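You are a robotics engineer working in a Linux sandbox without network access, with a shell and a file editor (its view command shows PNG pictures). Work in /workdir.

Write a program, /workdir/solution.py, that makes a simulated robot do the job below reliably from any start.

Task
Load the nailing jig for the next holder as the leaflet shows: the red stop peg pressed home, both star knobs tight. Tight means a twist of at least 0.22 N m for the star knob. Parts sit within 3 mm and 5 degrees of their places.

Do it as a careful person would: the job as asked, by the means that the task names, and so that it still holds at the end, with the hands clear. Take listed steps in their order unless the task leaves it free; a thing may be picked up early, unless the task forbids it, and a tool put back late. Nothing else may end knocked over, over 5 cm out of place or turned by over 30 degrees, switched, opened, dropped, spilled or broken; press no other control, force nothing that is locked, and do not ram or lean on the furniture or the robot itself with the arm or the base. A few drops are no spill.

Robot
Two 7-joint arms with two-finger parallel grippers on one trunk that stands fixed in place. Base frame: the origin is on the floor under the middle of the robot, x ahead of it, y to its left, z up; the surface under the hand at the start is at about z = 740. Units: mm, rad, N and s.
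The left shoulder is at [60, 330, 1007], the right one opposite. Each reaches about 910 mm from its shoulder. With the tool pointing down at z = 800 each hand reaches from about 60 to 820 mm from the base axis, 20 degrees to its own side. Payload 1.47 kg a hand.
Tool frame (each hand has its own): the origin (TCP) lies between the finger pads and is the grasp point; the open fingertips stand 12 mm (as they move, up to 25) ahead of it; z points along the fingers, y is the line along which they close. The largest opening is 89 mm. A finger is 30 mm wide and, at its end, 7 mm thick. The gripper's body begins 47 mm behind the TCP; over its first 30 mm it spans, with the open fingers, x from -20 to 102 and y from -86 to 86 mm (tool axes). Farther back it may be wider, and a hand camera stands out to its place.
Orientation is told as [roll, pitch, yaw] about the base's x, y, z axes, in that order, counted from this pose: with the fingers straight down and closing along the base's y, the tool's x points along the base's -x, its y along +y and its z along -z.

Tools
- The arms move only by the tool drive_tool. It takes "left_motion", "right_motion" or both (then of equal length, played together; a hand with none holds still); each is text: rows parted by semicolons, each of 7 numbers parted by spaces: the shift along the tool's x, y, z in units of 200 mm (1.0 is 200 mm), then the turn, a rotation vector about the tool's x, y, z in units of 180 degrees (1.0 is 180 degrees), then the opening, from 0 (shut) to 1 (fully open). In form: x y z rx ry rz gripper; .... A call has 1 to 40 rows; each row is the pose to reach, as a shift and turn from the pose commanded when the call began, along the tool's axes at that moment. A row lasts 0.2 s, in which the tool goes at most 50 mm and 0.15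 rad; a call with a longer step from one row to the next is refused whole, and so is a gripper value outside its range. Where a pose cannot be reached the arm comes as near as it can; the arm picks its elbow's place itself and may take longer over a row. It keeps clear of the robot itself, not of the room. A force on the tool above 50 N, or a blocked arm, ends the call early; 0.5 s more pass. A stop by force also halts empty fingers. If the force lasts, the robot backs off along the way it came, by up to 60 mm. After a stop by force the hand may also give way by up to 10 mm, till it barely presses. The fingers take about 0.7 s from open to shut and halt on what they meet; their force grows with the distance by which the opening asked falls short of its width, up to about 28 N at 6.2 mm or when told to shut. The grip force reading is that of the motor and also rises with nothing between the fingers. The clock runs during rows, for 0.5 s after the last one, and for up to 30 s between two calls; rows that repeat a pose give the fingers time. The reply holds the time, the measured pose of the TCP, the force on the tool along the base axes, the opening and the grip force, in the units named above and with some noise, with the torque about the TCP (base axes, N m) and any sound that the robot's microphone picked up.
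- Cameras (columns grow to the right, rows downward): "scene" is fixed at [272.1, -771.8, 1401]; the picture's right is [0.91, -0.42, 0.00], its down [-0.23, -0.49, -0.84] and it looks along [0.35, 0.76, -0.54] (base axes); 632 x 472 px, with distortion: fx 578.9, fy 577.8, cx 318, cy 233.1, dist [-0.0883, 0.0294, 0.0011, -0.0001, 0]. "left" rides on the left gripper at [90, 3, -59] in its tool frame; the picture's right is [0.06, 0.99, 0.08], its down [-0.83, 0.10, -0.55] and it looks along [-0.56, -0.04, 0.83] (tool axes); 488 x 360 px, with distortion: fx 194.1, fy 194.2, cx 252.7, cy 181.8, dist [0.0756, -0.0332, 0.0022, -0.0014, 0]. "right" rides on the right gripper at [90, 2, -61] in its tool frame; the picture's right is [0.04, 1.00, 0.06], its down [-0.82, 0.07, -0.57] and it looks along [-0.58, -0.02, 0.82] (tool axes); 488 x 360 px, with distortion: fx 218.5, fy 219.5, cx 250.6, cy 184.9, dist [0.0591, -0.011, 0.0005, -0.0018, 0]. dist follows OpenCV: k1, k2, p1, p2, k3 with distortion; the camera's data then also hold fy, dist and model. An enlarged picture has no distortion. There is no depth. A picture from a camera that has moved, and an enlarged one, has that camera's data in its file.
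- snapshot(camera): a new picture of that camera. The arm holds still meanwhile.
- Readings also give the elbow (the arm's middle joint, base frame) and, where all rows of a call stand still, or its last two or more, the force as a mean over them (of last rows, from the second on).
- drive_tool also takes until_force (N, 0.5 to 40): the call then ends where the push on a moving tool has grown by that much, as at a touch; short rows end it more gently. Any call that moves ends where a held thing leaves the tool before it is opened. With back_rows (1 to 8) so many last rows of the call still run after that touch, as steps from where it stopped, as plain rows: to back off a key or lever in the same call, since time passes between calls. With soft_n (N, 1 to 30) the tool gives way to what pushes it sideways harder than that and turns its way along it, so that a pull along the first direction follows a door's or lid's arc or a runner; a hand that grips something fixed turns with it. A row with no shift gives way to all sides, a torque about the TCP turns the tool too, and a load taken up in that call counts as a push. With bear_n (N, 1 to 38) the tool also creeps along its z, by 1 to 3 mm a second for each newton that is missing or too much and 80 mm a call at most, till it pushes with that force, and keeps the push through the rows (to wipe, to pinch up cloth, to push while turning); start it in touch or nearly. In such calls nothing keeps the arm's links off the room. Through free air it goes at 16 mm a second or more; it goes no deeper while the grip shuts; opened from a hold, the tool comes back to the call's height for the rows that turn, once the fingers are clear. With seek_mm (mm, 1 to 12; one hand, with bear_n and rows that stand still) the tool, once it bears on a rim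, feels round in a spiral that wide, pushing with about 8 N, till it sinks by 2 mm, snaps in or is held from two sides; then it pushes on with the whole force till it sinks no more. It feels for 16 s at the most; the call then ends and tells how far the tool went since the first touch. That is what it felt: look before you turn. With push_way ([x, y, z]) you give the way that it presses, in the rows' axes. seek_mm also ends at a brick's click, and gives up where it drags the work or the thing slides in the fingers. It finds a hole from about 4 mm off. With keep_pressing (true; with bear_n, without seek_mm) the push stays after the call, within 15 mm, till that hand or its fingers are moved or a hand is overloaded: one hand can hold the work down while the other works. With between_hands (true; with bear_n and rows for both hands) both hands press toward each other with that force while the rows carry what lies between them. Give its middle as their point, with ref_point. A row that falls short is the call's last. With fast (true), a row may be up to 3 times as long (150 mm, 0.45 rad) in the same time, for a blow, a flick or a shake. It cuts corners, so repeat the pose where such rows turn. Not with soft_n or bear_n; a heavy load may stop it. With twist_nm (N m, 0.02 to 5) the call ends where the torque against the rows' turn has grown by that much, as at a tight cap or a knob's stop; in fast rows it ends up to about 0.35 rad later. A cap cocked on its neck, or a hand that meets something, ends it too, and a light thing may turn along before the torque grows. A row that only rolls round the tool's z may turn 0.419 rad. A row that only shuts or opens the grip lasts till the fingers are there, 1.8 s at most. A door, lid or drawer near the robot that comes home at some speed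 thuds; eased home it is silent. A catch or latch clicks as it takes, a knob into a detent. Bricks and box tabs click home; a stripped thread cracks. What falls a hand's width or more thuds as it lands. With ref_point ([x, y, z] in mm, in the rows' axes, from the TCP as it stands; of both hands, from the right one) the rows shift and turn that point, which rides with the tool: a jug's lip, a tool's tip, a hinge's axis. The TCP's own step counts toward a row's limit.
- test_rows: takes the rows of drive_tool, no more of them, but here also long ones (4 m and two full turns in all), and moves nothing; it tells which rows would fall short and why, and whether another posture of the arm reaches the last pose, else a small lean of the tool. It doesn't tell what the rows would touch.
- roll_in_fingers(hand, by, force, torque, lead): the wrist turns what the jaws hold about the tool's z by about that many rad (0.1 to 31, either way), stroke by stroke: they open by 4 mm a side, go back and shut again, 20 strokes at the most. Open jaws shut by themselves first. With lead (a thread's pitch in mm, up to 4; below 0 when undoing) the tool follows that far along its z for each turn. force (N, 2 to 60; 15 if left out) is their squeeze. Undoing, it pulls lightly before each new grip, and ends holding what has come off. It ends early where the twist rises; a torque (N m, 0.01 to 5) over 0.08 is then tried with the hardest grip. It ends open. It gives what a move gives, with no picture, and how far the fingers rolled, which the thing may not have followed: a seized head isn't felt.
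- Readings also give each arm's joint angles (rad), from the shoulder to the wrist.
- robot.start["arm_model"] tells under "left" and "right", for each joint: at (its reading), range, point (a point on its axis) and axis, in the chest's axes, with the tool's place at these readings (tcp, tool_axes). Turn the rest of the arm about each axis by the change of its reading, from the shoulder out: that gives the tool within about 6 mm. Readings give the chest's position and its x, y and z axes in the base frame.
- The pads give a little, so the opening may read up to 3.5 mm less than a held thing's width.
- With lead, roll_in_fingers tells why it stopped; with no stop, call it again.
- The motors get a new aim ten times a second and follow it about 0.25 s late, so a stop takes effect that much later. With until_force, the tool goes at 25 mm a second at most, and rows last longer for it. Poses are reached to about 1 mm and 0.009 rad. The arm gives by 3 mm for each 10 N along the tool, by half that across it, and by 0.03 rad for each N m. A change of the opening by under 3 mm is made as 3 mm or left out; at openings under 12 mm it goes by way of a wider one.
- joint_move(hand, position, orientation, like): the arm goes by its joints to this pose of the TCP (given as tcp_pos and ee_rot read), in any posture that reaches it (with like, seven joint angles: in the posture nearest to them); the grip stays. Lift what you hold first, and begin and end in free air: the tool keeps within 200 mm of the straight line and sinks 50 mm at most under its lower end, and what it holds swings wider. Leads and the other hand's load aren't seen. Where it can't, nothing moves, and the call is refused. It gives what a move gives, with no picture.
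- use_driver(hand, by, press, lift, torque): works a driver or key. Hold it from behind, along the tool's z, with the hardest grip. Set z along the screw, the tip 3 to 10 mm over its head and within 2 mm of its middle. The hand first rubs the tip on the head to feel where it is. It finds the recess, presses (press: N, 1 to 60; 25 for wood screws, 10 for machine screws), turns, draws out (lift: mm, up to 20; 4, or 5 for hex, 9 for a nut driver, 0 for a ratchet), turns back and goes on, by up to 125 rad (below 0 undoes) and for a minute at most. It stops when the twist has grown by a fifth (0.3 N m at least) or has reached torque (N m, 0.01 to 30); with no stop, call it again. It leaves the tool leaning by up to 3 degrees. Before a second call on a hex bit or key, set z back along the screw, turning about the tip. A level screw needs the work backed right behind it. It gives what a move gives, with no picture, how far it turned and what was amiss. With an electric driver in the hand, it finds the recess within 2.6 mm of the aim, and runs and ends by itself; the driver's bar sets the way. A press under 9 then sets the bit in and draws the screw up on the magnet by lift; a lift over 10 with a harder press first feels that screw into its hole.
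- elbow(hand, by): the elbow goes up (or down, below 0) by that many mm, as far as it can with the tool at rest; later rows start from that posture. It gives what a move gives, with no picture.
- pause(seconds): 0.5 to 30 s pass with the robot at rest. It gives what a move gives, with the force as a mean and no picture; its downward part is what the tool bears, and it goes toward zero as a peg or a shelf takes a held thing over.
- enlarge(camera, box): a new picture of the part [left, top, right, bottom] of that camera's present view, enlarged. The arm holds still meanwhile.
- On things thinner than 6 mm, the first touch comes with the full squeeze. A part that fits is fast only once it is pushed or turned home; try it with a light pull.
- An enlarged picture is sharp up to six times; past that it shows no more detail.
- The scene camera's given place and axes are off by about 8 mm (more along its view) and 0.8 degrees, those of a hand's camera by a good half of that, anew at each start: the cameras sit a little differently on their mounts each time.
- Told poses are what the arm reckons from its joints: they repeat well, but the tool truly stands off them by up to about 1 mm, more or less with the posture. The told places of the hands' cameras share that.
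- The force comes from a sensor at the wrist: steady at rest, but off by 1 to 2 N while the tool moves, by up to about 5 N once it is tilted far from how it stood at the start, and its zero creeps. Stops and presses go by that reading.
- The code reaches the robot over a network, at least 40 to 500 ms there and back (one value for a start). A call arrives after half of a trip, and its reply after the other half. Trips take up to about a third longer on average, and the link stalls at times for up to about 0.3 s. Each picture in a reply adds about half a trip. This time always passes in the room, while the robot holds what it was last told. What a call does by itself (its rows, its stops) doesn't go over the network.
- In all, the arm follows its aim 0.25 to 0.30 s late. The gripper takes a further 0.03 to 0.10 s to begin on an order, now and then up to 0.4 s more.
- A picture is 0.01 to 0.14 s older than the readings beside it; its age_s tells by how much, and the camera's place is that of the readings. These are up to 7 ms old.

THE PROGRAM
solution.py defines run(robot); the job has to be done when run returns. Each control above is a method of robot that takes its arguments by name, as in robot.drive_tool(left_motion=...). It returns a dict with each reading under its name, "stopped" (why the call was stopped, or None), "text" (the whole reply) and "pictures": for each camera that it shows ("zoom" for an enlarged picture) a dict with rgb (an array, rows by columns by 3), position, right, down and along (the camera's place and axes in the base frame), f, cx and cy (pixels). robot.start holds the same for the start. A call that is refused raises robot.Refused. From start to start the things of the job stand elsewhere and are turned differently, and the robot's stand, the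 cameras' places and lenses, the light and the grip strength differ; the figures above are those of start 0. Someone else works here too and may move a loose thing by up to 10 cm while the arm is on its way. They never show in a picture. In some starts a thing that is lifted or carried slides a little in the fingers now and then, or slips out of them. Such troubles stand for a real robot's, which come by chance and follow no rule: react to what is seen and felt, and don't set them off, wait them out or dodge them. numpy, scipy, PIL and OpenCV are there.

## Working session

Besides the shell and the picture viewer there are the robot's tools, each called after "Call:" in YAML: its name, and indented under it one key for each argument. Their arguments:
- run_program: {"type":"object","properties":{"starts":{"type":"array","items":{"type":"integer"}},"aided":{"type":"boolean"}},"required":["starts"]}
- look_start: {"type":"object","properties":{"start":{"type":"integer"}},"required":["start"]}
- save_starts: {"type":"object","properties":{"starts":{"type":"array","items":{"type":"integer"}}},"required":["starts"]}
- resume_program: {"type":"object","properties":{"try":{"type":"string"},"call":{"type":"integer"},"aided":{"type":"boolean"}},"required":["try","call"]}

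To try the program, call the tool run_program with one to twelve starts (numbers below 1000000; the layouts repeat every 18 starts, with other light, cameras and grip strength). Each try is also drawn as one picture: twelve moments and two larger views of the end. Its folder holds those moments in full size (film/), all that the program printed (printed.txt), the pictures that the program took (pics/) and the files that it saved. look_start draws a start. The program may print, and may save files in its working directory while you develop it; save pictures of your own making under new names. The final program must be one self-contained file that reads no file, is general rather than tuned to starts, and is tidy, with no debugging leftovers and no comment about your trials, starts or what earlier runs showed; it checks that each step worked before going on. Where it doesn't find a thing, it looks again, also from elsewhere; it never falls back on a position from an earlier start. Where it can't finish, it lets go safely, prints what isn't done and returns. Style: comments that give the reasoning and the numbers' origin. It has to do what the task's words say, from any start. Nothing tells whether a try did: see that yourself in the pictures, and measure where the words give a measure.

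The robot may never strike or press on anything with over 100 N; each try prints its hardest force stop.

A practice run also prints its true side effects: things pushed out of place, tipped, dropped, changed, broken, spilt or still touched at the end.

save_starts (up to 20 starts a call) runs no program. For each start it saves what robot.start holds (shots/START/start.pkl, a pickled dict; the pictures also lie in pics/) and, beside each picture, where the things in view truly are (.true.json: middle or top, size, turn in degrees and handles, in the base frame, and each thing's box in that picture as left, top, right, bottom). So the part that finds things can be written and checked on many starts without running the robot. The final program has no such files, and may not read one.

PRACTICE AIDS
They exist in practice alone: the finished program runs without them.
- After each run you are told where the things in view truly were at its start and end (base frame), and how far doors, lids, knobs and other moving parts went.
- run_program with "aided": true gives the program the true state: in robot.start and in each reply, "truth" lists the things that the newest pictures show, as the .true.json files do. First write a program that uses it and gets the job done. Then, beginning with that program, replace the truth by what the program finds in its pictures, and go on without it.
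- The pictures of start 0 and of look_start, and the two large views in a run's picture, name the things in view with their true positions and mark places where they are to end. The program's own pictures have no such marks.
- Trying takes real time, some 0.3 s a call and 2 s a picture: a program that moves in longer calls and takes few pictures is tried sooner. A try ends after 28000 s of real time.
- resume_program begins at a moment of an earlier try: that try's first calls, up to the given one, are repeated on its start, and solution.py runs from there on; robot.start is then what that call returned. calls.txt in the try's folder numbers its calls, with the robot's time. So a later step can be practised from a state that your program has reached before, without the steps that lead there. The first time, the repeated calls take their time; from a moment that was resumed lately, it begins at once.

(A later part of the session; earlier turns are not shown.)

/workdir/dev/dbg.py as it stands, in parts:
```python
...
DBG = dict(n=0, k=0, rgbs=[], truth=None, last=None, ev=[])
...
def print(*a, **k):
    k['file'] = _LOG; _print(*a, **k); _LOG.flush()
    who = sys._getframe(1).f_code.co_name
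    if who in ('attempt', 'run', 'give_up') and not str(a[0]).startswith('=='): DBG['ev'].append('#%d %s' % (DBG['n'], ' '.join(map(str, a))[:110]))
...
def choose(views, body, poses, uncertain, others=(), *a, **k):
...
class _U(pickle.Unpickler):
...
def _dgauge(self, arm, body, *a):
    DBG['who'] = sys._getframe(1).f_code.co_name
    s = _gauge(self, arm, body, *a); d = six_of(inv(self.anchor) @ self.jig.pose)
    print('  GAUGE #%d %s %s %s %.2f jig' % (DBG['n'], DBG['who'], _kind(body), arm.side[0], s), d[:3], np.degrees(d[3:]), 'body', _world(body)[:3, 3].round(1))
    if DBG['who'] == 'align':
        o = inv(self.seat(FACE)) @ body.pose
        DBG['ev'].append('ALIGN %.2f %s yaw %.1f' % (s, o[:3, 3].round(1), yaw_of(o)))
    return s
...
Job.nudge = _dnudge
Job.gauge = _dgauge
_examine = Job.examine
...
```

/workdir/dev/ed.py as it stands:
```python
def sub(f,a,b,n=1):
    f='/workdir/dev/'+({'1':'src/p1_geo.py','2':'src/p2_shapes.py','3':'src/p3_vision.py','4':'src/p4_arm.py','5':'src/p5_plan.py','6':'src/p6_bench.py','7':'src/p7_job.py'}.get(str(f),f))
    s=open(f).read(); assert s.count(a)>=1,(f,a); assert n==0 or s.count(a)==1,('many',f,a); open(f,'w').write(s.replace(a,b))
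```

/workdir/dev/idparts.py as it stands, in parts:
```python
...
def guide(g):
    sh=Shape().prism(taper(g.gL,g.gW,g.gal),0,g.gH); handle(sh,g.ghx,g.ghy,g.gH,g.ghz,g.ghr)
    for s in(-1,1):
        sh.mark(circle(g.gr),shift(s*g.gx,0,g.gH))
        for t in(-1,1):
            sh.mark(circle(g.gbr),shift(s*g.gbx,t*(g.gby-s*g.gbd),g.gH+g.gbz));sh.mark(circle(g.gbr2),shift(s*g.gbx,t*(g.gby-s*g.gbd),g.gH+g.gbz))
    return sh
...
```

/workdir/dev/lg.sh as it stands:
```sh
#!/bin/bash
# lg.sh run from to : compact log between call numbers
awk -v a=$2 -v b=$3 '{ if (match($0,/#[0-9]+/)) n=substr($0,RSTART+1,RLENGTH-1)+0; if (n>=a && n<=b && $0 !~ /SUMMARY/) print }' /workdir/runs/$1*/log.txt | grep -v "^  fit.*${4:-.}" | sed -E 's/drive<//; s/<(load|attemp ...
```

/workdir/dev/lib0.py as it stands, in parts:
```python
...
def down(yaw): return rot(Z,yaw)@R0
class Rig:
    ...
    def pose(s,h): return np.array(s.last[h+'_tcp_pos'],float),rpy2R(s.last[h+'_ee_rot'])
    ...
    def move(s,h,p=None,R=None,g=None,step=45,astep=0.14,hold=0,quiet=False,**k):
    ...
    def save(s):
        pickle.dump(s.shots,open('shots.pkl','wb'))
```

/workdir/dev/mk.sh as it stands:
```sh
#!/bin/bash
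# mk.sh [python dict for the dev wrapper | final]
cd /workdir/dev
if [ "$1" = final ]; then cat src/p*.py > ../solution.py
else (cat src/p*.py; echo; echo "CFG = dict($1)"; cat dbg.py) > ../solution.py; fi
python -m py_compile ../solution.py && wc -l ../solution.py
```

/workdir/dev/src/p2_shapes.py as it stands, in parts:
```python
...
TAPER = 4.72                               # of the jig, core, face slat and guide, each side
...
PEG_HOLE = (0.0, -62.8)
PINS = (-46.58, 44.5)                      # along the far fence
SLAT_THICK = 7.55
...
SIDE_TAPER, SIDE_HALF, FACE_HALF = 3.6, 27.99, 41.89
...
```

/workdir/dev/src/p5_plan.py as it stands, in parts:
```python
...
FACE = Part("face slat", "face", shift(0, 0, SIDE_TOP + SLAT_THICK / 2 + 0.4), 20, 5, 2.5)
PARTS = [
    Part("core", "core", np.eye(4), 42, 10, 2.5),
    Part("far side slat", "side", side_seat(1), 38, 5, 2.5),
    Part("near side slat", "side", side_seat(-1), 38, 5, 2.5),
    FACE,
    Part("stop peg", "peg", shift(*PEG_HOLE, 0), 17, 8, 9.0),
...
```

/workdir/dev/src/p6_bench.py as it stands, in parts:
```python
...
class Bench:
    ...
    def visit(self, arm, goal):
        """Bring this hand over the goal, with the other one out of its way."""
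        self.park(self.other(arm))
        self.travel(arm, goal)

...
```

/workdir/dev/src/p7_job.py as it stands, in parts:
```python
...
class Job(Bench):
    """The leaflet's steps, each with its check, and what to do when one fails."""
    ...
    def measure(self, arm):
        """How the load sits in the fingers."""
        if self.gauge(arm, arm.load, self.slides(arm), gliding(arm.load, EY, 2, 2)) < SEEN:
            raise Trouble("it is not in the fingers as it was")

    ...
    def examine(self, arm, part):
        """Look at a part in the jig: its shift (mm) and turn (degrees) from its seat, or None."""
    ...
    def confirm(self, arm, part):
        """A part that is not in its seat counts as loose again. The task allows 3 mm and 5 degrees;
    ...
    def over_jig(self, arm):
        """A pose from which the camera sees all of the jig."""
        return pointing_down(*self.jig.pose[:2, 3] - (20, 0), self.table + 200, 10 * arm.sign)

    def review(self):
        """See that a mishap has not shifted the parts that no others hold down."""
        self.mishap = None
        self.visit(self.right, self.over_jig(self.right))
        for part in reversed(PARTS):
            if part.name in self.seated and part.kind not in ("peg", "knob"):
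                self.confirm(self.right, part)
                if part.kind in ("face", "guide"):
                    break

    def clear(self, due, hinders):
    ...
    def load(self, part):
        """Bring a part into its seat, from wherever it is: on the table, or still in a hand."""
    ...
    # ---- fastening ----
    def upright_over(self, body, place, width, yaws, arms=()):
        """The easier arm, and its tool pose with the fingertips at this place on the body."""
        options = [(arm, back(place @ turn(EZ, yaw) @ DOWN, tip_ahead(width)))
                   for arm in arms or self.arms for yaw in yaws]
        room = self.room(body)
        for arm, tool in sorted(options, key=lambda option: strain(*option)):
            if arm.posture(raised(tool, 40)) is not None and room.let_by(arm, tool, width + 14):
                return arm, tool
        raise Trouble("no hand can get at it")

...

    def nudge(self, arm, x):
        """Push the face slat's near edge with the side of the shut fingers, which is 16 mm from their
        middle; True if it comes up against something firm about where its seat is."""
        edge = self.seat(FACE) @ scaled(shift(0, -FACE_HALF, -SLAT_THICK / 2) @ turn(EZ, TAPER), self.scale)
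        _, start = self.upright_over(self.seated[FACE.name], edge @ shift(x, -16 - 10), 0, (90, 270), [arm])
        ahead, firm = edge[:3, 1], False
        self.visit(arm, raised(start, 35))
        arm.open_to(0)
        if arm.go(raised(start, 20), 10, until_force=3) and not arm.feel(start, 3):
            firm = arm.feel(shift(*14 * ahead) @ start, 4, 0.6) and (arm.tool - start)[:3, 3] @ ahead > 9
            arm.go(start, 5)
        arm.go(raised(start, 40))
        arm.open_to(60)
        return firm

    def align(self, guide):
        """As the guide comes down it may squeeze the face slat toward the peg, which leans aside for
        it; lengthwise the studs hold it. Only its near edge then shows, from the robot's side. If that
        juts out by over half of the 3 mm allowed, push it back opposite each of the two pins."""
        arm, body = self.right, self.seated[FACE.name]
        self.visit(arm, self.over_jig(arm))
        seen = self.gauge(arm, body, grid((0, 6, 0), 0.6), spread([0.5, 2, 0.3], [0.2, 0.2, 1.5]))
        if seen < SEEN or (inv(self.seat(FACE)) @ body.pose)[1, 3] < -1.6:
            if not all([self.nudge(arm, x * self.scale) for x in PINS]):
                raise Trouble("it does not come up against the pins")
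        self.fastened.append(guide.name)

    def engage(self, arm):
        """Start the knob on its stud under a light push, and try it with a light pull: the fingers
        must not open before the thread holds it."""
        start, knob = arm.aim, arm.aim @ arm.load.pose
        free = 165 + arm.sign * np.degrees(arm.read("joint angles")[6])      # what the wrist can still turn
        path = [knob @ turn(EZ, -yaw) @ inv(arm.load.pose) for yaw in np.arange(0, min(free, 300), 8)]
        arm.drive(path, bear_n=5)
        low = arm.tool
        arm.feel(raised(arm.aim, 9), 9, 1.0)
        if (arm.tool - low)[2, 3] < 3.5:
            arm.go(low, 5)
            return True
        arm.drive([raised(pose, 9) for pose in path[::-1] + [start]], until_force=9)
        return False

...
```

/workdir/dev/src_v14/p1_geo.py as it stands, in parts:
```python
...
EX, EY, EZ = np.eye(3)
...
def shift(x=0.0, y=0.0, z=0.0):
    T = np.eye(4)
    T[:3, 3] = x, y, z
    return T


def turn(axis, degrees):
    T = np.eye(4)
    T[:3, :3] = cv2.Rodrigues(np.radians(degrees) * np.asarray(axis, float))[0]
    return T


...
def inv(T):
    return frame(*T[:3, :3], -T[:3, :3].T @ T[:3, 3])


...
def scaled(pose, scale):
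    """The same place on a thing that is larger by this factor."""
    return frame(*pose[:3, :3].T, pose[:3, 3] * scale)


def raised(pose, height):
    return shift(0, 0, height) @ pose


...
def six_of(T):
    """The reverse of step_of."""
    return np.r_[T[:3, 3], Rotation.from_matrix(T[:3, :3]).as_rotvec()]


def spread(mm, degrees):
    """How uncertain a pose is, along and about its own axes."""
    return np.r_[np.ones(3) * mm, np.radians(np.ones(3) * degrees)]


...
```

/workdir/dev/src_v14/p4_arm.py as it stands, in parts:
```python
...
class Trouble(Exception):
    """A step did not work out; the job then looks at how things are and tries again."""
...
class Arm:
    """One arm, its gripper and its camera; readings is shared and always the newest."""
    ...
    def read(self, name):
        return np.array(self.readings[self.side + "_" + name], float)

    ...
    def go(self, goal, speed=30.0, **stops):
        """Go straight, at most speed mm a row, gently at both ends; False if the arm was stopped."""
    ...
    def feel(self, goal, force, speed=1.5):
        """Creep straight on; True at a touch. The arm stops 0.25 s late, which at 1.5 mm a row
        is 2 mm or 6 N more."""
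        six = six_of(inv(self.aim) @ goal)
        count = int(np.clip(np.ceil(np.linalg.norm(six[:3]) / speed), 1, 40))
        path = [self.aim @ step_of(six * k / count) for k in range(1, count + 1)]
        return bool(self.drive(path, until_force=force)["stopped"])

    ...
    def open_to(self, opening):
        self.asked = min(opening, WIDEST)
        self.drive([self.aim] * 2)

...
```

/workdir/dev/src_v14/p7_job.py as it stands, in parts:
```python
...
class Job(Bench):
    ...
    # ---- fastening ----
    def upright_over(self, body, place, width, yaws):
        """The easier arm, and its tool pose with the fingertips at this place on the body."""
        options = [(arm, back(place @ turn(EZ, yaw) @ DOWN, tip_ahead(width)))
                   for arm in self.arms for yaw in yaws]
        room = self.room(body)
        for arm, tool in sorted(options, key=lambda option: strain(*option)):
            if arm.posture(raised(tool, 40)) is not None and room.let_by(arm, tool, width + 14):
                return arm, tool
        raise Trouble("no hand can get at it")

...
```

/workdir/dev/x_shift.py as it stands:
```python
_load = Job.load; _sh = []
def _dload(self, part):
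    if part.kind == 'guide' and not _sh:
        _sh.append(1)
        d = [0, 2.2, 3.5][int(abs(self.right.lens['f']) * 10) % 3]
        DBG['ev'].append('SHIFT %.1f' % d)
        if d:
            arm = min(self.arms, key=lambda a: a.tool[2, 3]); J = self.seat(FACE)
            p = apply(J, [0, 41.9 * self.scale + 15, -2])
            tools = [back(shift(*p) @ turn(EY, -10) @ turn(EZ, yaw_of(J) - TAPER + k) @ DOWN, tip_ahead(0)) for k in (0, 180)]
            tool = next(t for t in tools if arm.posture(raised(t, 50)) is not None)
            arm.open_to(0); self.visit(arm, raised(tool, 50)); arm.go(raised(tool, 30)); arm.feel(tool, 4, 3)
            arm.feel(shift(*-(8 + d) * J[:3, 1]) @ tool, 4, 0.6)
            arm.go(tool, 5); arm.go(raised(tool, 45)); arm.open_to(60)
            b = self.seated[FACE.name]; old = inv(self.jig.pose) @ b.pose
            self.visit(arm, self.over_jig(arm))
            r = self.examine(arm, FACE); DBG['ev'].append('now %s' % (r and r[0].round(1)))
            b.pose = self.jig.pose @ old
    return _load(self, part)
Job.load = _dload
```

```bash
cd /workdir/dev; cat > t_align.py <<'E'
import glob,os,sys
os.makedirs('/tmp/w',exist_ok=True); os.chdir('/tmp/w')
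CFG={}
exec(''.join(open(f).read() for f in sorted(glob.glob('/workdir/dev/src/p*.py')))+open('/workdir/dev/dbg.py').read())
DBG['robot']=None; choose=_choose; fit=_fit; print=_print
for f in sorted(glob.glob('/workdir/runs/066*/dump/*align_face*')):
    d=_U(open(f,'rb')).load()
    views,face,others=d['views'],d['body'],d['others']
    for v in views: v.image=cv2.GaussianBlur(np.sqrt(255.0*(v.rgb.astype(np.float32)+4)),(0,0),0.8)
    jig=[b for b in others if b.kind=='jig'][0]
    seat=jig.pose@scaled(FACE.seat,jig.scale)
    out=[]
    for y in (1.5,0,-1.5,-3,-4.5,-6):
        s=choose(views,face,[seat@shift(0,y)],spread([0.7,1,0.3],[0.2,0.2,1]),others,(1.5,1.0,0.8))
        o=six_of(inv(seat)@face.pose)
        out.append('%.2f(%.1f %.1f %.1f)'%(s,*o[:3]))
    print(f.split('/')[3],len(views),' '.join(out),flush=True)
E
python t_align.py; python - <<'E'
import glob
from PIL import Image
fs=[glob.glob('/workdir/runs/066_start%d/ov/*align*'%s)[0] for s in (155,159,164)]
o=Image.new('RGB',(1952,1080))
for i,f in enumerate(fs): o.paste(Image.open(f),(0,360*i))
o.save('/workdir/dev/a.png')
E
```

```text
066_start155 4 0.23(0.1 1.7 -0.1) 0.48(0.2 -0.6 0.2) 0.13(-0.2 -1.9 -0.1) 0.42(-0.5 -3.6 0.2) 0.38(-0.0 -4.5 -0.2) 0.17(-0.0 -5.7 -0.1)
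066_start156 4 0.37(-0.0 1.2 0.0) 0.59(-0.1 0.5 -0.3) 0.13(0.1 -1.6 0.0) 0.20(-0.1 -2.3 0.0) 0.11(-0.1 -4.4 -0.0) 0.17(-0.1 -6.4 -0.1)
066_start158 4 0.67(0.1 1.2 0.2) 0.54(0.8 0.2 -0.1) 0.19(-0.2 -2.0 -0.0) 0.19(0.0 -2.8 0.0) 0.12(0.1 -4.5 0.0) 0.12(0.2 -6.4 -0.0)
066_start159 4 0.17(0.3 1.1 0.1) 0.41(0.1 -0.0 0.2) 0.17(0.0 -2.1 -0.0) 0.48(-0.6 -3.5 0.2) 0.40(-0.4 -4.2 -0.2) 0.18(0.3 -6.2 0.0)
066_start160 4 0.34(-0.4 1.4 0.1) 0.62(0.1 0.6 -0.1) 0.14(-0.1 -1.9 -0.0) 0.22(0.1 -2.3 0.1) 0.15(0.0 -4.2 0.0) 0.14(-0.4 -6.2 -0.1)
066_start162 4 0.65(-0.4 0.6 0.2) 0.60(0.4 -0.1 -0.4) 0.59(0.4 -0.2 -0.3) 0.19(0.2 -3.0 0.0) 0.13(0.1 -5.0 -0.0) 0.17(0.0 -5.2 0.1)
066_start163 4 0.45(-0.4 1.4 -0.1) 0.67(-0.3 0.7 -0.2) 0.20(-0.0 -2.0 -0.0) 0.14(-0.5 -3.0 -0.1) 0.19(0.5 -4.5 0.1) 0.21(-0.1 -6.2 -0.1)
066_start164 4 0.53(-0.6 0.9 0.1) 0.56(-0.4 0.2 0.2) 0.20(0.0 -1.9 0.0) 0.13(-0.1 -2.9 -0.0) 0.17(-0.1 -4.5 -0.0) 0.14(-0.0 -6.2 -0.0)
066_start167 4 0.33(-0.1 1.9 -0.1) 0.40(0.4 -0.2 0.2) 0.10(-0.1 -1.7 -0.1) 0.21(-0.3 -3.4 -0.1) 0.40(-0.9 -4.6 0.0) 0.38(-0.6 -5.2 -0.1)
```

View /workdir/dev/a.png

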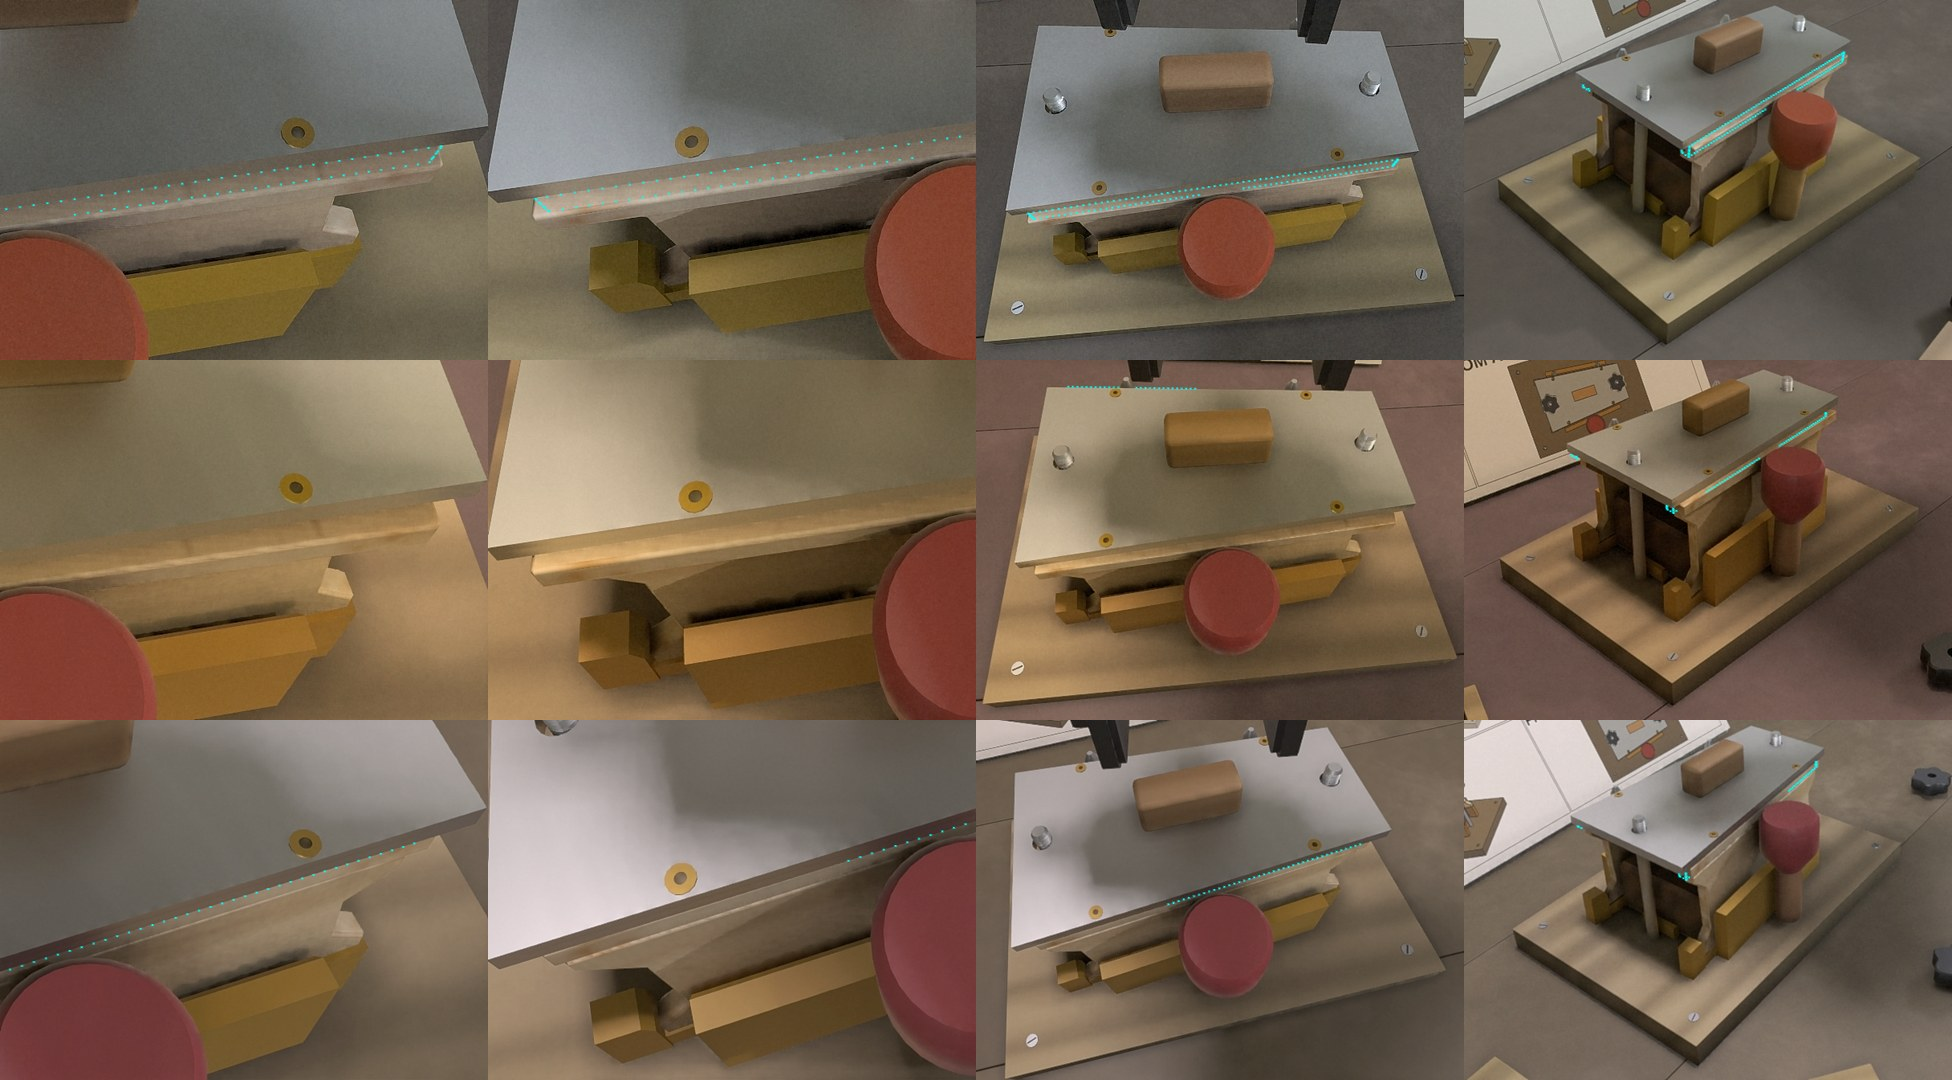

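```bash
cd /workdir/dev; sed -n 140,340p src/p5_plan.py; cut -c1-900 ../runs/066_start154/printed.txt; ls ../runs/066_start154 | grep ck | tr '\n' ' '; W=170 ./lg.sh 066_start154 280 420 | grep -E "WAY|Could|==|EXAM|SLIP|RAISED"
```

```text
        return not len(near) or self.tree.query(near, distance_upper_bound=gap)[0].min() >= gap

    def let_by(self, arm, tool, opening, gaps=(1.5, 5.0)):
        """The fingers' shape is known well, that of the rest of the hand only roughly."""
        return all(self.miss(apply(tool, points), gap) for points, gap in zip(arm.outline(opening), gaps))


class Ways:
    """How the hands can take a part and bring it to its seat, among the things that stand about."""

    def __init__(self, arms, part, jig, room, table, whim):
        self.arms, self.jig, self.room, self.table = arms, jig, room, table
        self.own = Obstacles(SHAPES[part.kind].surface(1.0) * jig.scale)
        turns = TURNS[part.kind][:1 if part.kind == "side" else None]       # those keep their top edge up
        self.seats = [jig.pose @ scaled(part.seat, jig.scale) @ alike for alike in turns]
        lowest = apply(part.seat, SHAPES[part.kind].corners())[:, 2].min()
        self.rise = max(part.hover, (STUD_TOP - lowest) * jig.scale + 6)     # clear of the studs
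        # Whim shuffles grips of about equal cost, so that a new try may go another way.
        self.grips = [grip._replace(cost=grip.cost + whim()) for grip in grips_on(part.kind, jig.scale)]
        self.best_grips = {}

    def access(self, arm, grip, pose):
        """The way to hold the part at this pose, if the open hand can get there along its fingers
        and the shut one can go straight up."""
        tool = pose @ grip.tool
        if (tilt_of(tool) > STEEPEST
                or not all(self.room.let_by(arm, raised(tool, h), grip.width) for h in (0, 15, 30, 50, 80))
                or arm.posture(raised(tool, 42)) is None):
            return None
        opening = self.opening(arm, grip, lambda tool, opening: self.room.let_by(arm, pose @ tool, opening))
        return Way(arm, grip, pose, opening) if opening and arm.follows([tool, back(tool, 40)]) else None

    def opening(self, arm, grip, lets_by):
        """The widest opening that passes. Shutting fingers also move ahead, into the part."""
        def passes(tool, opening):
            return lets_by(tool, opening) and (holds_it or self.own.let_by(arm, tool, opening))
        holds_it = arm.load and grip is arm.grip
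        if passes(grip.tool, min(grip.width + 6, WIDEST)):
            for opening in np.minimum(grip.width + np.array([24, 16, 10]), WIDEST):
                if all(passes(back(grip.tool, distance), opening) for distance in (0, 12, 25, 45)):
                    return opening
        return None

    def seats_for(self, grip):
        """Held by its very end, a slat would swing in the fingers at the first touch."""
        steady = abs(apply(grip.tool, tip_ahead(grip.width) * EZ)[0]) < 60
        return [seat for seat in self.seats if steady and tilt_of(seat @ grip.tool) < STEEPEST]

    def seat_cost(self, arm, grip):
        return min((strain(arm, seat @ grip.tool) for seat in self.seats_for(grip)), default=np.inf)

    def placing(self, arm, grip):
        """The easiest way to seat the part with this grip, coming from over the studs."""
        seats = sorted(self.seats_for(grip), key=lambda seat: strain(arm, seat @ grip.tool))
        for way in filter(None, (self.access(arm, grip, seat) for seat in seats)):
            if arm.drawn_in(raised(way.pose @ grip.tool, self.rise), 12) is not None:
                return way
        return None

    def last_grips(self, arm):
        """The best few grips with which this arm can seat the part, and what they cost."""
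        if arm not in self.best_grips:
            costs = [(grip.cost + self.seat_cost(arm, grip), grip) for grip in self.grips]
            costs = sorted((option for option in costs if option[0] < np.inf), key=FIRST)
            self.best_grips[arm] = list(islice((option for option in costs if self.placing(arm, option[1])), 60))
        return self.best_grips[arm]

    def passing(self, giver, held, limit=np.inf):
        """The cheapest way, below the limit, in which the other hand can take the part over in
        the air and then seat it: (cost, way)."""
        taker = self.arms[giver is self.arms[0]]
        hand = Obstacles(apply(held.tool, np.concatenate(giver.outline(held.width))))
        # Two arms disagree by up to 3 mm, and the part may slide: a narrow gap costs extra.
        options = [(cost + extra + (angle(held.tool[:3, 2], grip.tool[:3, 2]) / 70) ** 2, gap, grip)
                   for cost, grip in self.last_grips(taker) for extra, gap in ((0, 16.0), (5, 4.0))]
        for cost, gap, grip in sorted(options, key=FIRST):
            opening = cost < limit and self.opening(
                taker, grip, lambda tool, opening: hand.let_by(taker, tool, opening, (gap, gap + 6)))
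            pose = self.meeting(giver, held, taker, grip) if opening else None
            if pose is not None:
                return cost, Way(taker, grip, pose, opening)
        return np.inf, None

    def meeting(self, giver, held, taker, grip):
        """A pose of the part between the arms at which each hand comes from its own side."""
        options = []
        for tilt, bearing, roll in product(range(0, 90, 11), (0, -30, 30), range(0, 360, 15)):
            giving = turn(EZ, bearing) @ turn(EX, -giver.sign * tilt) @ pointing_down(0, 0, 0, roll)
            taking = giving @ inv(held.tool) @ grip.tool
            if taking[2, 2] < 0.05 and taking[1, 2] * taker.sign < 0.05:
                cost = tilt ** 2 + tilt_of(taking) ** 2 + (40 * taking[0, 2]) ** 2 + bearing ** 2
                options.append((cost, giving @ inv(held.tool)))
        points = np.r_[self.own.tree.data, apply(held.tool, np.concatenate(giver.outline(held.width))),
                       apply(grip.tool, np.concatenate(taker.outline(WIDEST)))]
        for _, pose in sorted(options, key=FIRST)[:25]:
            pose[:3, 3] = 540.0, 0.0, 0.0              # over the table, and in easy reach of both
            pose = raised(pose, self.table + OVER_ALL - apply(pose, points)[:, 2].min())
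            if all(arm.posture(back(pose @ tool, d)) is not None
                   for arm, tool in ((giver, held.tool), (taker, grip.tool)) for d in (0, 110)):
                return pose
        return None

    def first_grips(self, pose):
        """All (cost, arm, grip) for the part at this pose, the cheapest first."""
        return sorted(((grip.cost + strain(arm, pose @ grip.tool), arm, grip) for arm in self.arms
                       for grip in self.grips if tilt_of(pose @ grip.tool) < STEEPEST), key=FIRST)

    def straight(self, pose):
        """The cheapest way to take the part with a grip that can also seat it: (cost, way)."""
        options = [(cost + self.seat_cost(arm, grip), arm, grip) for cost, arm, grip in self.first_grips(pose)]
        for cost, arm, grip in sorted(options, key=FIRST):
            way = cost < np.inf and self.access(arm, grip, pose)
            if way and self.placing(arm, grip):
                return cost, way
        return np.inf, None

    def roundabout(self, pose):
        """The same by way of the other hand. Failing that, any way to take the part, so that it
        can be put down where it is easier to get at."""
        least, best = np.inf, None
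        ways = ((cost, self.access(arm, grip, pose)) for cost, arm, grip in self.first_grips(pose))
        for cost, way in islice((option for option in ways if option[1]), 60):
            total = cost + self.passing(way.arm, way.grip, least - cost)[0]
            if best is None or total < least:
                least, best = total, way
        return least, best

    def freed(self, body, move):
        """Whether a hand could take the part after this move: as it stands now, or toppled flat
        on what is then under its middle. A peg that lies stays so."""
        things, pose = self.room.tree.data, shift(*move) @ body.pose
        flat = pose if body.kind == "peg" else levelled(pose, EZ - unit(move) / 2)
        points = apply(flat @ inv(body.pose), body.surface(3.0))
        under = things[np.linalg.norm((things - points.mean(0) - 8 * unit(move))[:, :2], axis=1) < 2, 2]
        sink = points[:, 2].min() - under.max(initial=self.table)
        poses = [pose, raised(flat, -sink)][:1 + self.room.miss(points + (3 - sink) * EZ, 2)]
        return any(self.access(arm, grip, pose) for pose in poses for _, arm, grip in self.first_grips(pose)[:150])

    def has_room(self, body, move):
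        """Whether the part could lie there, not much further off; it may brush along things."""
        points = body.surface(3.0) + move
        return (move[0] < 90 and (move[0] > 0 or on_table(self.jig, points.mean(0)))
                and self.room.miss(0.85 * points + 0.15 * points.mean(0) + 3 * EZ, 0.7))

    def tracks(self, body):
        """The ways along which the part has room to slide, in steps of 15 mm, the shortest first."""
        axes = 15 * turn(EZ, yaw_of(body.pose))[:3, :2]
        steps = sorted(product((-1, 0, 1), repeat=2), key=np.linalg.norm)
        tracks, tried = [[(0, 0)]], {(0, 0)}
        for track in tracks:
            for cell in map(tuple, np.add(track[-1], steps)):
                if cell not in tried and self.has_room(body, axes @ cell):
                    tracks.append(track + [cell])
                    yield tracks[-1] @ axes.T
                tried.add(cell)

    def stroke(self, hands, track, dragging):
        """The easiest of these hands (arm, pose) that can follow the track with shut fingers."""
        for arm, start in sorted(hands, key=lambda hand: strain(*hand) + hand[1][2, 3] * (not dragging)):
            path = [shift(*move + height * EZ) @ start for height in (0, 60, 30) for move in track]
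            if all(self.room.let_by(arm, pose, 0) for pose in path) and arm.follows(path):
                return Stroke(arm, start, track, dragging)
        return None

    def push(self, body, ahead, distance):
        """With the fingertips some 4 mm behind the part, and 8 mm to spare."""
        points, hands = lane(body, ahead), []
        rear = points[points @ ahead < (points @ ahead).min() + 7]
        for arm, depth, yaw in product(self.arms, (5.5, 3), yaw_of(body.pose) + np.arange(0, 360, 30)):
            tool = back(pointing_down(*rear.mean(0)[:2], rear[:, 2].max() - depth, yaw), tip_ahead(0))
            starts = (shift(*-ahead * distance) @ tool for distance in range(12, 40, 2))
            hands += islice(((arm, start) for start in starts
                             if self.own.let_by(arm, inv(body.pose) @ start, 0, (2.5, 5))), 1)
        return self.stroke(hands, np.linspace(0, (distance + 12) * ahead, 5), False)

    def drag(self, body, track):
        """With the fingertips on top of the part; a hand that leans reaches further."""
        along, hands = turn(EZ, yaw_of(body.pose))[:3, 0], []
        points = lane(body, along)
        for station in np.percentile(points @ along, (50, 20, 80)):
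            patch = points[np.abs(points @ along - station) < 4]
            spot = np.r_[patch.mean(0)[:2], patch[:, 2].max()]
            hands += [(arm, back(shift(*spot) @ turn(unit(np.cross(spot - arm.shoulder, EZ)), lean)
                                 @ pointing_down(0, 0, 0, yaw), tip_ahead(0)))
                      for arm, lean, yaw in product(self.arms, (0, 12, 24, 36), range(0, 360, 15))]
        return self.stroke(hands, track, True)

    def shoving(self, body):
        """The shortest stroke that frees a part which is hemmed in or out of reach. One that lies
        flat is best dragged, as it then keeps its turn and can go round corners; others are pushed."""
        sides = [turn(EZ, yaw_of(body.pose) + bearing)[:3, 0] for bearing in (90, 270, 0, 180)]
        pushes = (self.push(body, ahead, distance) for distance in (15, 30, 45, 62) for ahead in sides
                  if all(self.has_room(body, step * ahead) for step in np.linspace(distance, 5, 5))
                  and self.freed(body, distance * ahead))
        drags = (self.drag(body, track) for track in islice(self.tracks(body), 120) if self.freed(body, track[-1]))
        strokes = chain(pushes, drags) if differ(body.pose, levelled(body.pose), 1, 6) else chain(drags, pushes)
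        return next(filter(None, strokes), None)
steps 6 calls 615 cpu 294 | SHIFT 3.5 | now [-0.7 -4.4  0.5] | #288 SLIP at [ 753. -204.  912.] | #288 Could not seat the nail guide: it has slipped out of the fingers. | #312 Could not seat the nail guide: the face slat is not in its seat. | #331 Could not seat the face slat: as it was held it could not be seated. | #354 Could not seat the face slat: it is no longer where it was. | #387 Could not seat the face slat: as it was held it could not be seated. | #419 Could not seat the face slat: as it was held it could not be seated. | #452 Could not seat the face slat: as it was held it could not be seated. | #485 Could not seat the face slat: as it was held it could not be seated. | #518 Could not seat the face slat: as it was held it could not be seated. | #551 Could not seat the face slat: as it was held it could not be seated. | #584 Could not seat the face slat: as it was held it could
ck0_2.pkl ck1_51.pkl ck2_83.pkl ck3_118.pkl ck4_152.pkl ck4_314.pkl ck4_333.pkl ck4_356.pkl ck4_389.pkl ck4_421.pkl ck4_454.pkl ck4_487.pkl ck4_520.pkl ck4_553.pkl ck4_586.pkl ck5_209.pkl ck6_240.pkl ck7_261.pkl ck7_290.pkl ckE_615.pkl  WAY placing ('right', 'cost 0.7', 'w 17.0 op 41.0', 'tips', array([0. , 0. , 9.2]), 'tilt 0 yaw -88') cpu 0.1
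 #288 RAISED drive_tool None [752.6 -204.4 912.] it has slipped out of the fingers
Could not seat the nail guide: it has slipped out of the fingers.
== step 7 seat the nail guide call #290 cpu 115
 EXAMINE #308 face slat (array([-0.86, -4.49, 0.61]), '0.7')
 EXAMINE #312 face slat (array([-0.92, -4.51, 0.61]), '0.7')
Could not seat the nail guide: the face slat is not in its seat.
== step 4 seat the face slat call #314 cpu 129
 WAY straight None cpu 0.8
 WAY roundabout ('right', 'cost 7.5', 'w 70.2 op 88.8', 'tips', array([70. , 0. , -2.1]), 'tilt 1 yaw -89') cpu 3.9
 WAY placing None cpu 0.0
Could not seat the face slat: as it was held it could not be seated.
== step 4 seat the face slat call #333 cpu 139
 WAY straight None cpu 3.0
 WAY roundabout ('right', 'cost 2.5', 'w 80.1 op 88.8', 'tips', array([10. , 0. , -2.1]), 'tilt 1 yaw -90') cpu 4.3
Could not seat the face slat: it is no longer where it was.
== step 4 seat the face slat call #356 cpu 153
 WAY straight None cpu 3.4
 WAY roundabout ('right', 'cost 1.5', 'w 78.7 op 88.8', 'tips', array([18. , 0. , -2.1]), 'tilt 1 yaw -91') cpu 4.3
 WAY placing None cpu 0.0
Could not seat the face slat: as it was held it could not be seated.
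== step 4 seat the face slat call #389 cpu 173
 WAY straight None cpu 2.3
 WAY roundabout ('right', 'cost 1.2', 'w 80.1 op 88.8', 'tips', array([10. , 0. , -2.1]), 'tilt 1 yaw -90') cpu 4.5
 WAY placing None cpu 0.0
Could not seat the face slat: as it was held it could not be seated.
```

```bash
cd /workdir/dev; for f in ../runs/0{47,48,49,51,66}*/log.txt; do echo $(awk '/== step 5/{p=1} p&&/go<pick<fetch|go<pick/{print; exit}' $f | grep -o "gf [0-9.]*") $f; done | sort -k2 -n | awk '{printf "%s %s; ", $2, substr($3,9,12)}'; echo; W=190 ./lg.sh 066_start167 358 380; cat x_drop.py | head -30
```

```text
25.6 049_start131; 26.0 066_start165; 26.1 049_start141; 26.1 066_start163; 26.8 049_start140; 26.9 048_start122; 27.2 049_start132; 27.3 048_start120; 27.3 066_start158; 27.4 047_start106; 27.4 047_start115; 27.4 048_start118; 27.4 048_start124; 27.5 047_start109; 27.5 047_start114; 27.5 066_start159; 27.6 066_start154; 27.7 048_start128; 27.7 049_start134; 27.7 066_start162; 27.7 066_start164; 27.8 047_start111; 27.8 047_start117; 27.8 048_start126; 27.8 049_start133; 27.8 049_start136; 27.8 049_start138; 27.9 047_start108; 27.9 047_start113; 27.9 048_start121; 27.9 048_start125; 27.9 066_start155; 27.9 066_start156; 28.0 047_start112; 28.0 048_start123; 28.0 048_start129; 28.0 049_start130; 28.0 049_start137; 28.0 066_start157; 28.1 047_start107; 28.1 047_start110; 28.1 047_start116; 28.1 049_start139; 28.1 051_start153; 28.1 066_start167; 28.2 066_start160; 28.4 048_start119; 28.5 048_start127; 28.5 049_start135; 
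 see #358 examine guide 0.69 at [662.4 -20.8 835.2] yaw -93.2 moved [-0.4 -0.08 -0.11] [-0.05 0.01 -0.07] 
 GAUGE #358 examine guide r 0.69 jig [-0.11 -0.53 -0.13] [-0.04 0.06 -0.11] body [662.5 -20.8 835.3]
 EXAMINE #358 nail guide (array([-0.64, -0.87, 0.05]), '0.1')
== step 8 align the face slat under the guide call #358 cpu 151
 #359 t607 r swing<travel<visit<align [642.9 -21.8 939.3] yaw -10.1 tilt 0.2 F [0.7 0.8 -0.3] op 40.8 
 see #363 align face 0.40 at [659. -20.6 831.2] yaw -93.2 moved [-0.36 -5.07 0.06] [-0.01 -0.03 -0.1] 
 GAUGE #363 align face r 0.42 jig [0.23 -0.56 -0.28] [-0.24 0.05 -0.06] body [659. -20.5 831.2]
 #364 t612 r swing<travel<visit<nudge [596.2 24.6 897.6] yaw 1.5 tilt 0.3 F [0.7 0.8 -0.5] op 40.8 
 #365 t613 r open_to<nudge<_dnudge [596.7 24.5 897.6] yaw 1.5 tilt 0.3 F [0.6 0.8 -0.5] op 0.0 
 #366 t615 r go<nudge<_dnudge [596.1 24.6 871.8] yaw 1.5 tilt 0.3 F [0.9 1.1 -0.1] op 0.0 uf3 
 #367 t619 r feel<nudge<_dnudge [596. 23.4 851.5] yaw 1.5 tilt 0.7 F [0.8 0.8 -0.2] op 0.0 uf3 
 #368 t624 r feel<nudge<_dnudge [608.5 24.8 851.5] yaw 1.5 tilt 0.7 F [0.3 1. -0.1] op 0.0 uf4 r24 TOUCH
 #369 t626 r go<nudge<_dnudge [596.3 24.7 852.5] yaw 2.1 tilt 0.2 F [0.8 0.7 -0.3] op 0.0 
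 #370 t627 r go<nudge<_dnudge [596.4 24.1 892.5] yaw 2.0 tilt 0.3 F [0.5 0.9 -0.4] op 0.0 
 #371 t629 r open_to<nudge<_dnudge [596.4 24.2 892.2] yaw 2.0 tilt 0.3 F [0.9 0.9 -0.3] op 60.1 
 #372 t630 r go<travel<visit [596.1 24. 894.5] yaw 2.0 tilt 0.3 F [0.9 1. -0.4] op 60.1 
 #373 t632 r swing<travel<visit<nudge [598.3 -61.5 894.2] yaw 1.6 tilt 0.5 F [0.9 1. -0.3] op 60.1 
 #374 t634 r open_to<nudge<_dnudge [598.3 -63. 894.1] yaw 1.6 tilt 0.4 F [1.2 1. 0.] op 0.0 
 #375 t635 r go<nudge<_dnudge [599.1 -62.8 871.5] yaw 1.6 tilt 0.5 F [0.7 0.9 -0.2] op 0.0 uf3 
 #376 t639 r feel<nudge<_dnudge [599. -63.2 852.4] yaw 1.6 tilt 0.4 F [0.9 0.5 0.] op 0.0 uf3 
 #377 t645 r feel<nudge<_dnudge [611.2 -62.4 851.8] yaw 1.6 tilt 0.4 F [-0.1 0.9 -0.1] op 0.0 uf4 r24 TOUCH
 #378 t646 r go<nudge<_dnudge [599.3 -62.9 851.7] yaw 1.6 tilt 0.4 F [0.8 0.9 -0.2] op 0.0 
 #379 t647 r go<nudge<_dnudge [599.2 -63.5 892.] yaw 1.6 tilt 0.4 F [0.9 0.7 0.] op 0.0 
 #380 t649 r open_to<nudge<_dnudge [599.1 -63.5 891.5] yaw 1.6 tilt 0.4 F [1. 1. -0.2] op 60.1 
== step 9 seat the left knob call #380 cpu 154
_pick = Job.pick; _done = set()
def _dpick(self, way, body):
    arm = _pick(self, way, body)
    key = DBG['step']
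    if key not in _done and key in CFG.get('drop', range(20)):
        _done.add(key)
        if CFG.get('H'): arm.go(raised(arm.aim, CFG['H']))
        load, arm.load = arm.load, None
        arm.open_to(arm.opening + 4); arm.load = load
        DBG['ev'].append('DROP %s' % body.kind)
        arm.open_to(0)
    return arm
Job.pick = _dpick
```

```bash
cd /workdir/dev; python - <<'E'
from ed import sub
s=open('src/p7_job.py').read()
a=s.index('    def nudge(self'); b=s.index('    def engage(self')
s=s[:a]+'''    def align(self, guide):
        """As the guide comes down it may squeeze the face slat toward the peg, which leans aside for
        it; lengthwise the studs hold it. Too little of the slat then shows to tell. So the side of the
        shut fingers, 16 mm from their middle, pushes it against each pin and feels where it stops."""
        edge = FACE.seat @ shift(0, -FACE_HALF, -SLAT_THICK / 2) @ turn(EZ, TAPER)
        for along in PINS:
            place = self.jig.pose @ scaled(edge @ shift(along), self.scale) @ shift(0, -16 - 10)
            arm, start = self.upright_over(self.seated[FACE.name], place, 0, (90, 270))
            start, ahead = inv(self.jig.pose) @ start, place[:3, 1]
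            self.visit(arm, raised(self.jig.pose @ start, 35))
            self.examine(arm, guide)                   # for the jig's place as this arm reckons it
            start = self.jig.pose @ start
            arm.open_to(0)
            free = arm.go(raised(start, 20), 10, until_force=4) and not arm.feel(start, 4, 2.5)
            touched = free and arm.feel(shift(*17 * ahead) @ start, 4, 0.7)
            beyond = (arm.tool - start)[:3, 3] @ ahead - 10
            arm.go(shift(*-10 * ahead * free) @ arm.aim, 5)
            arm.go(raised(start, 40))
            arm.open_to(60)
            if not touched or beyond < -1.5:           # half of what the task allows
                raise Trouble("it does not come up against the pins")
        self.fastened.append(guide.name)

'''+s[b:]
open('src/p7_job.py','w').write(s)
sub(7,"def upright_over(self, body, place, width, yaws, arms=()):","def upright_over(self, body, place, width, yaws):")
sub(7,"for arm in arms or self.arms for yaw in yaws]","for arm in self.arms for yaw in yaws]")
sub(7,'''        """See that a mishap has not shifted the parts that no others hold down."""
        self.mishap = None
        self.visit(self.right, self.over_jig(self.right))
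        for part in reversed(PARTS):
            if part.name in self.seated and part.kind not in ("peg", "knob"):
                self.confirm(self.right, part)
                if part.kind in ("face", "guide"):
                    break
''','''        """See that a mishap has not shifted the parts that no others hold. Once the peg hems the face
        slat in, no fingers could lay that anew; it is pushed into place before the knobs go on."""
        self.mishap = None
        self.visit(self.right, self.over_jig(self.right))
        for part in [part for part in reversed(PARTS) if part.name in self.seated]:
            if part.kind not in ("peg", "knob"):
                self.confirm(self.right, part)
            if part.kind in ("face", "peg", "guide"):
                break
''')
s=open('dbg.py').read()
a=s.index("    if DBG['who'] == 'align':"); b=s.index('Job.gauge = _dgauge')
s=s[:a]+'''    return s
_feel = Arm.feel
def _dfeel(self, goal, force, *a):
    t0 = self.aim; r = _feel(self, goal, force, *a)
    f = sys._getframe(1)
    if f.f_code.co_name == 'align' and a[0] < 1:
        DBG['ev'].append('nudge %s %s %.1f' % (self.side[0], r, (self.tool - f.f_locals['start'])[:3, 3] @ f.f_locals['ahead'] - 10))
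    if f.f_code.co_name == 'lower' and f.f_locals['part'].kind == 'peg':
        DBG['ev'].append('peg %s %.1f' % (r, (self.tool - goal)[2, 3] - 3))
    return r
Arm.feel = _dfeel
'''+s[b:]
open('dbg.py','w').write(s)
E
cat > x_slide.py <<'E'
def _dlower(self, part, way, ways):
    arm = way.arm
    self.visit(arm, way.pose @ way.grip.tool)
    self.measure(arm)
    goal = self.jig.pose @ shift(0, -12) @ inv(self.jig.pose) @ way.pose @ inv(arm.load.pose)
    arm.go(raised(goal, 60), 10); arm.go(raised(goal, 20), 10, until_force=8)
    for F in (4, 8, 11, 14, 17, 20):
        t = arm.feel(raised(goal, -3), F)
        DBG['ev'].append('F%d %s %.1f' % (F, t, (arm.tool - goal)[2, 3]))
        if not t: break
        arm.go(raised(goal, 20), 10)
    raise _Stop
Job.lower = _dlower
E
./mk.sh "resume='/workdir/runs/066_start163/ck5_215.pkl', extra=r\"\"\"$(cat x_slide.py)\"\"\""
```

```text
2363 ../solution.py
```

Call:
resume_program:
  try: "066_start163"
  call: 215

```text
start 163: the program ran to its end; ended at 532 s after 29 calls; force stops 0; side effects: jg peg is still touched; picture: runs/067_start163/film.png
truly, at the start (base frame, mm): side slat middle [597.0, 304.0, 772.0], turned -70.0 degrees; side slat middle [638.0, 318.0, 772.0], turned 110.0 degrees; tapered core middle [535.0, -209.0, 769.0], turned -56.0 degrees; face slat middle [556.0, 289.0, 789.0], turned 110.0 degrees; nail guide middle [708.0, -209.0, 755.0], turned -99.0 degrees; stop peg middle [509.0, 168.0, 796.0], turned -156.0 degrees; star knob middle [491.0, -23.0, 750.0], turned -94.0 degrees; star knob middle [506.0, -111.0, 750.0], turned -90.0 degrees; peg block middle [509.0, 168.0, 752.0], turned -61.0 degrees; slat stand middle [597.0, 303.0, 753.0], turned -70.0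 degrees
truly, at the end (base frame, mm): side slat middle [636.0, 29.0, 798.0], turned -84.0 degrees; side slat middle [708.0, 31.0, 798.0], turned -94.0 degrees; tapered core middle [672.0, 30.0, 787.0], turned -89.0 degrees; face slat middle [672.0, 29.0, 833.0], turned -89.0 degrees; nail guide middle [708.0, -209.0, 755.0], turned -99.0 degrees; stop peg middle [598.0, 28.0, 805.0], turned -99.0 degrees; star knob middle [491.0, -23.0, 750.0], turned -94.0 degrees; star knob middle [506.0, -111.0, 750.0], turned -90.0 degrees; peg block middle [508.0, 167.0, 752.0], turned -61.0 degrees; slat stand middle [594.0, 302.0, 753.0], turned -70.0 degrees; leaflet middle [952.0, 6.0, 878.0], turned -103.0 degrees
steps 5 calls 244 cpu 7 | F4 True 12.5 | F8 True 12.6 | F11 True 12.6 | F14 True 12.2 | F17 True 11.4 | F20 False 10.2
```

```bash
cd /workdir/dev; W=260 ./lg.sh 067 232 250
```

```text
 #232 t501 l go<_dlower [595.7 27.6 899.4] yaw 0.7 tilt 10.1 F [0. -0.6 0.3] op 37.3 
 #233 t504 l go<_dlower [596. 27. 859.2] yaw 0.8 tilt 10.1 F [0.2 -0.6 0.2] op 37.3 uf8 
 #234 t506 l feel<_dfeel<_dlower [596.9 27.1 851.9] yaw 0.8 tilt 10.2 F [0.4 -0.4 0.8] op 37.3 uf4 r9 TOUCH
 #235 t508 l go<_dlower [595.7 27.3 859.3] yaw 0.9 tilt 9.7 F [0.4 -0.4 -0.1] op 37.3 
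 #236 t510 l feel<_dfeel<_dlower [596.6 27. 852.] yaw 0.8 tilt 9.7 F [0.4 -0.4 0.8] op 37.3 uf8 r10 TOUCH
 #237 t512 l go<_dlower [595.8 27.8 859.2] yaw 0.8 tilt 10.2 F [0.3 -0.7 0.] op 37.3 
 #238 t515 l feel<_dfeel<_dlower [597. 27.7 852.] yaw 0.8 tilt 10.2 F [0.9 -0.8 0.9] op 37.3 uf11 r13 TOUCH
 #239 t517 l go<_dlower [595.7 26.7 859.5] yaw 0.8 tilt 10.2 F [0.2 -0.6 0.] op 37.3 
 #240 t520 l feel<_dfeel<_dlower [597.2 27.1 851.6] yaw 1.0 tilt 10.4 F [0.2 -0.6 0.8] op 37.3 uf14 r14 TOUCH
 #241 t522 l go<_dlower [595. 26.8 859.5] yaw 0.4 tilt 9.4 F [0.1 -0.6 0.1] op 37.3 
 #242 t526 l feel<_dfeel<_dlower [600.5 27.1 850.8] yaw 0.7 tilt 10.6 F [0. -0.8 0.8] op 36.8 uf17 r16 TOUCH
 #243 t528 l go<_dlower [597.1 27.3 859.5] yaw 0.7 tilt 9.9 F [0.2 -0.9 -0.3] op 36.8 
 #244 t532 l feel<_dfeel<_dlower [601.6 27.6 849.6] yaw 1.0 tilt 11.0 F [1.4 2.5 15.4] op 36.8 uf20 
```

```bash
cd /workdir/dev; python - <<'E'
from ed import sub
sub(7,'''            if not arm.feel(shift(x, y, -3) @ slant @ goal(), part.force):
                arm.go(raised(arm.aim, 2), 5)          # or the hand would spring down as the fingers open
''','''            low = shift(x, y, -3) @ slant @ goal()
            if not arm.feel(low, part.force):
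                # Take the push back, or the hand would spring down as the fingers open.
                arm.go(raised(arm.aim, max(2, (arm.tool - low)[2, 3] - 1)), 5)
''')
sub(5,'''# are well over the 2 N by which the sensor errs on the move. The peg still has to be pressed in by
# 5 mm, and a knob screwed down by 7 mm.
''','''# are well over the 2 N by which the sensor errs on the move. The peg rubs in its hole with up to 7 N,
# and would topple if it were left at the mouth. It then still has to be pressed in by 5 mm, and a
# knob screwed down by 7 mm.
''')
sub(5,"shift(*PEG_HOLE, 0), 17, 8, 9.0)","shift(*PEG_HOLE, 0), 17, 12, 8.0)")
E
./mk.sh "until=9, extra=r\"\"\"$(cat x_shift.py)\"\"\""
```

```text
2373 ../solution.py
```

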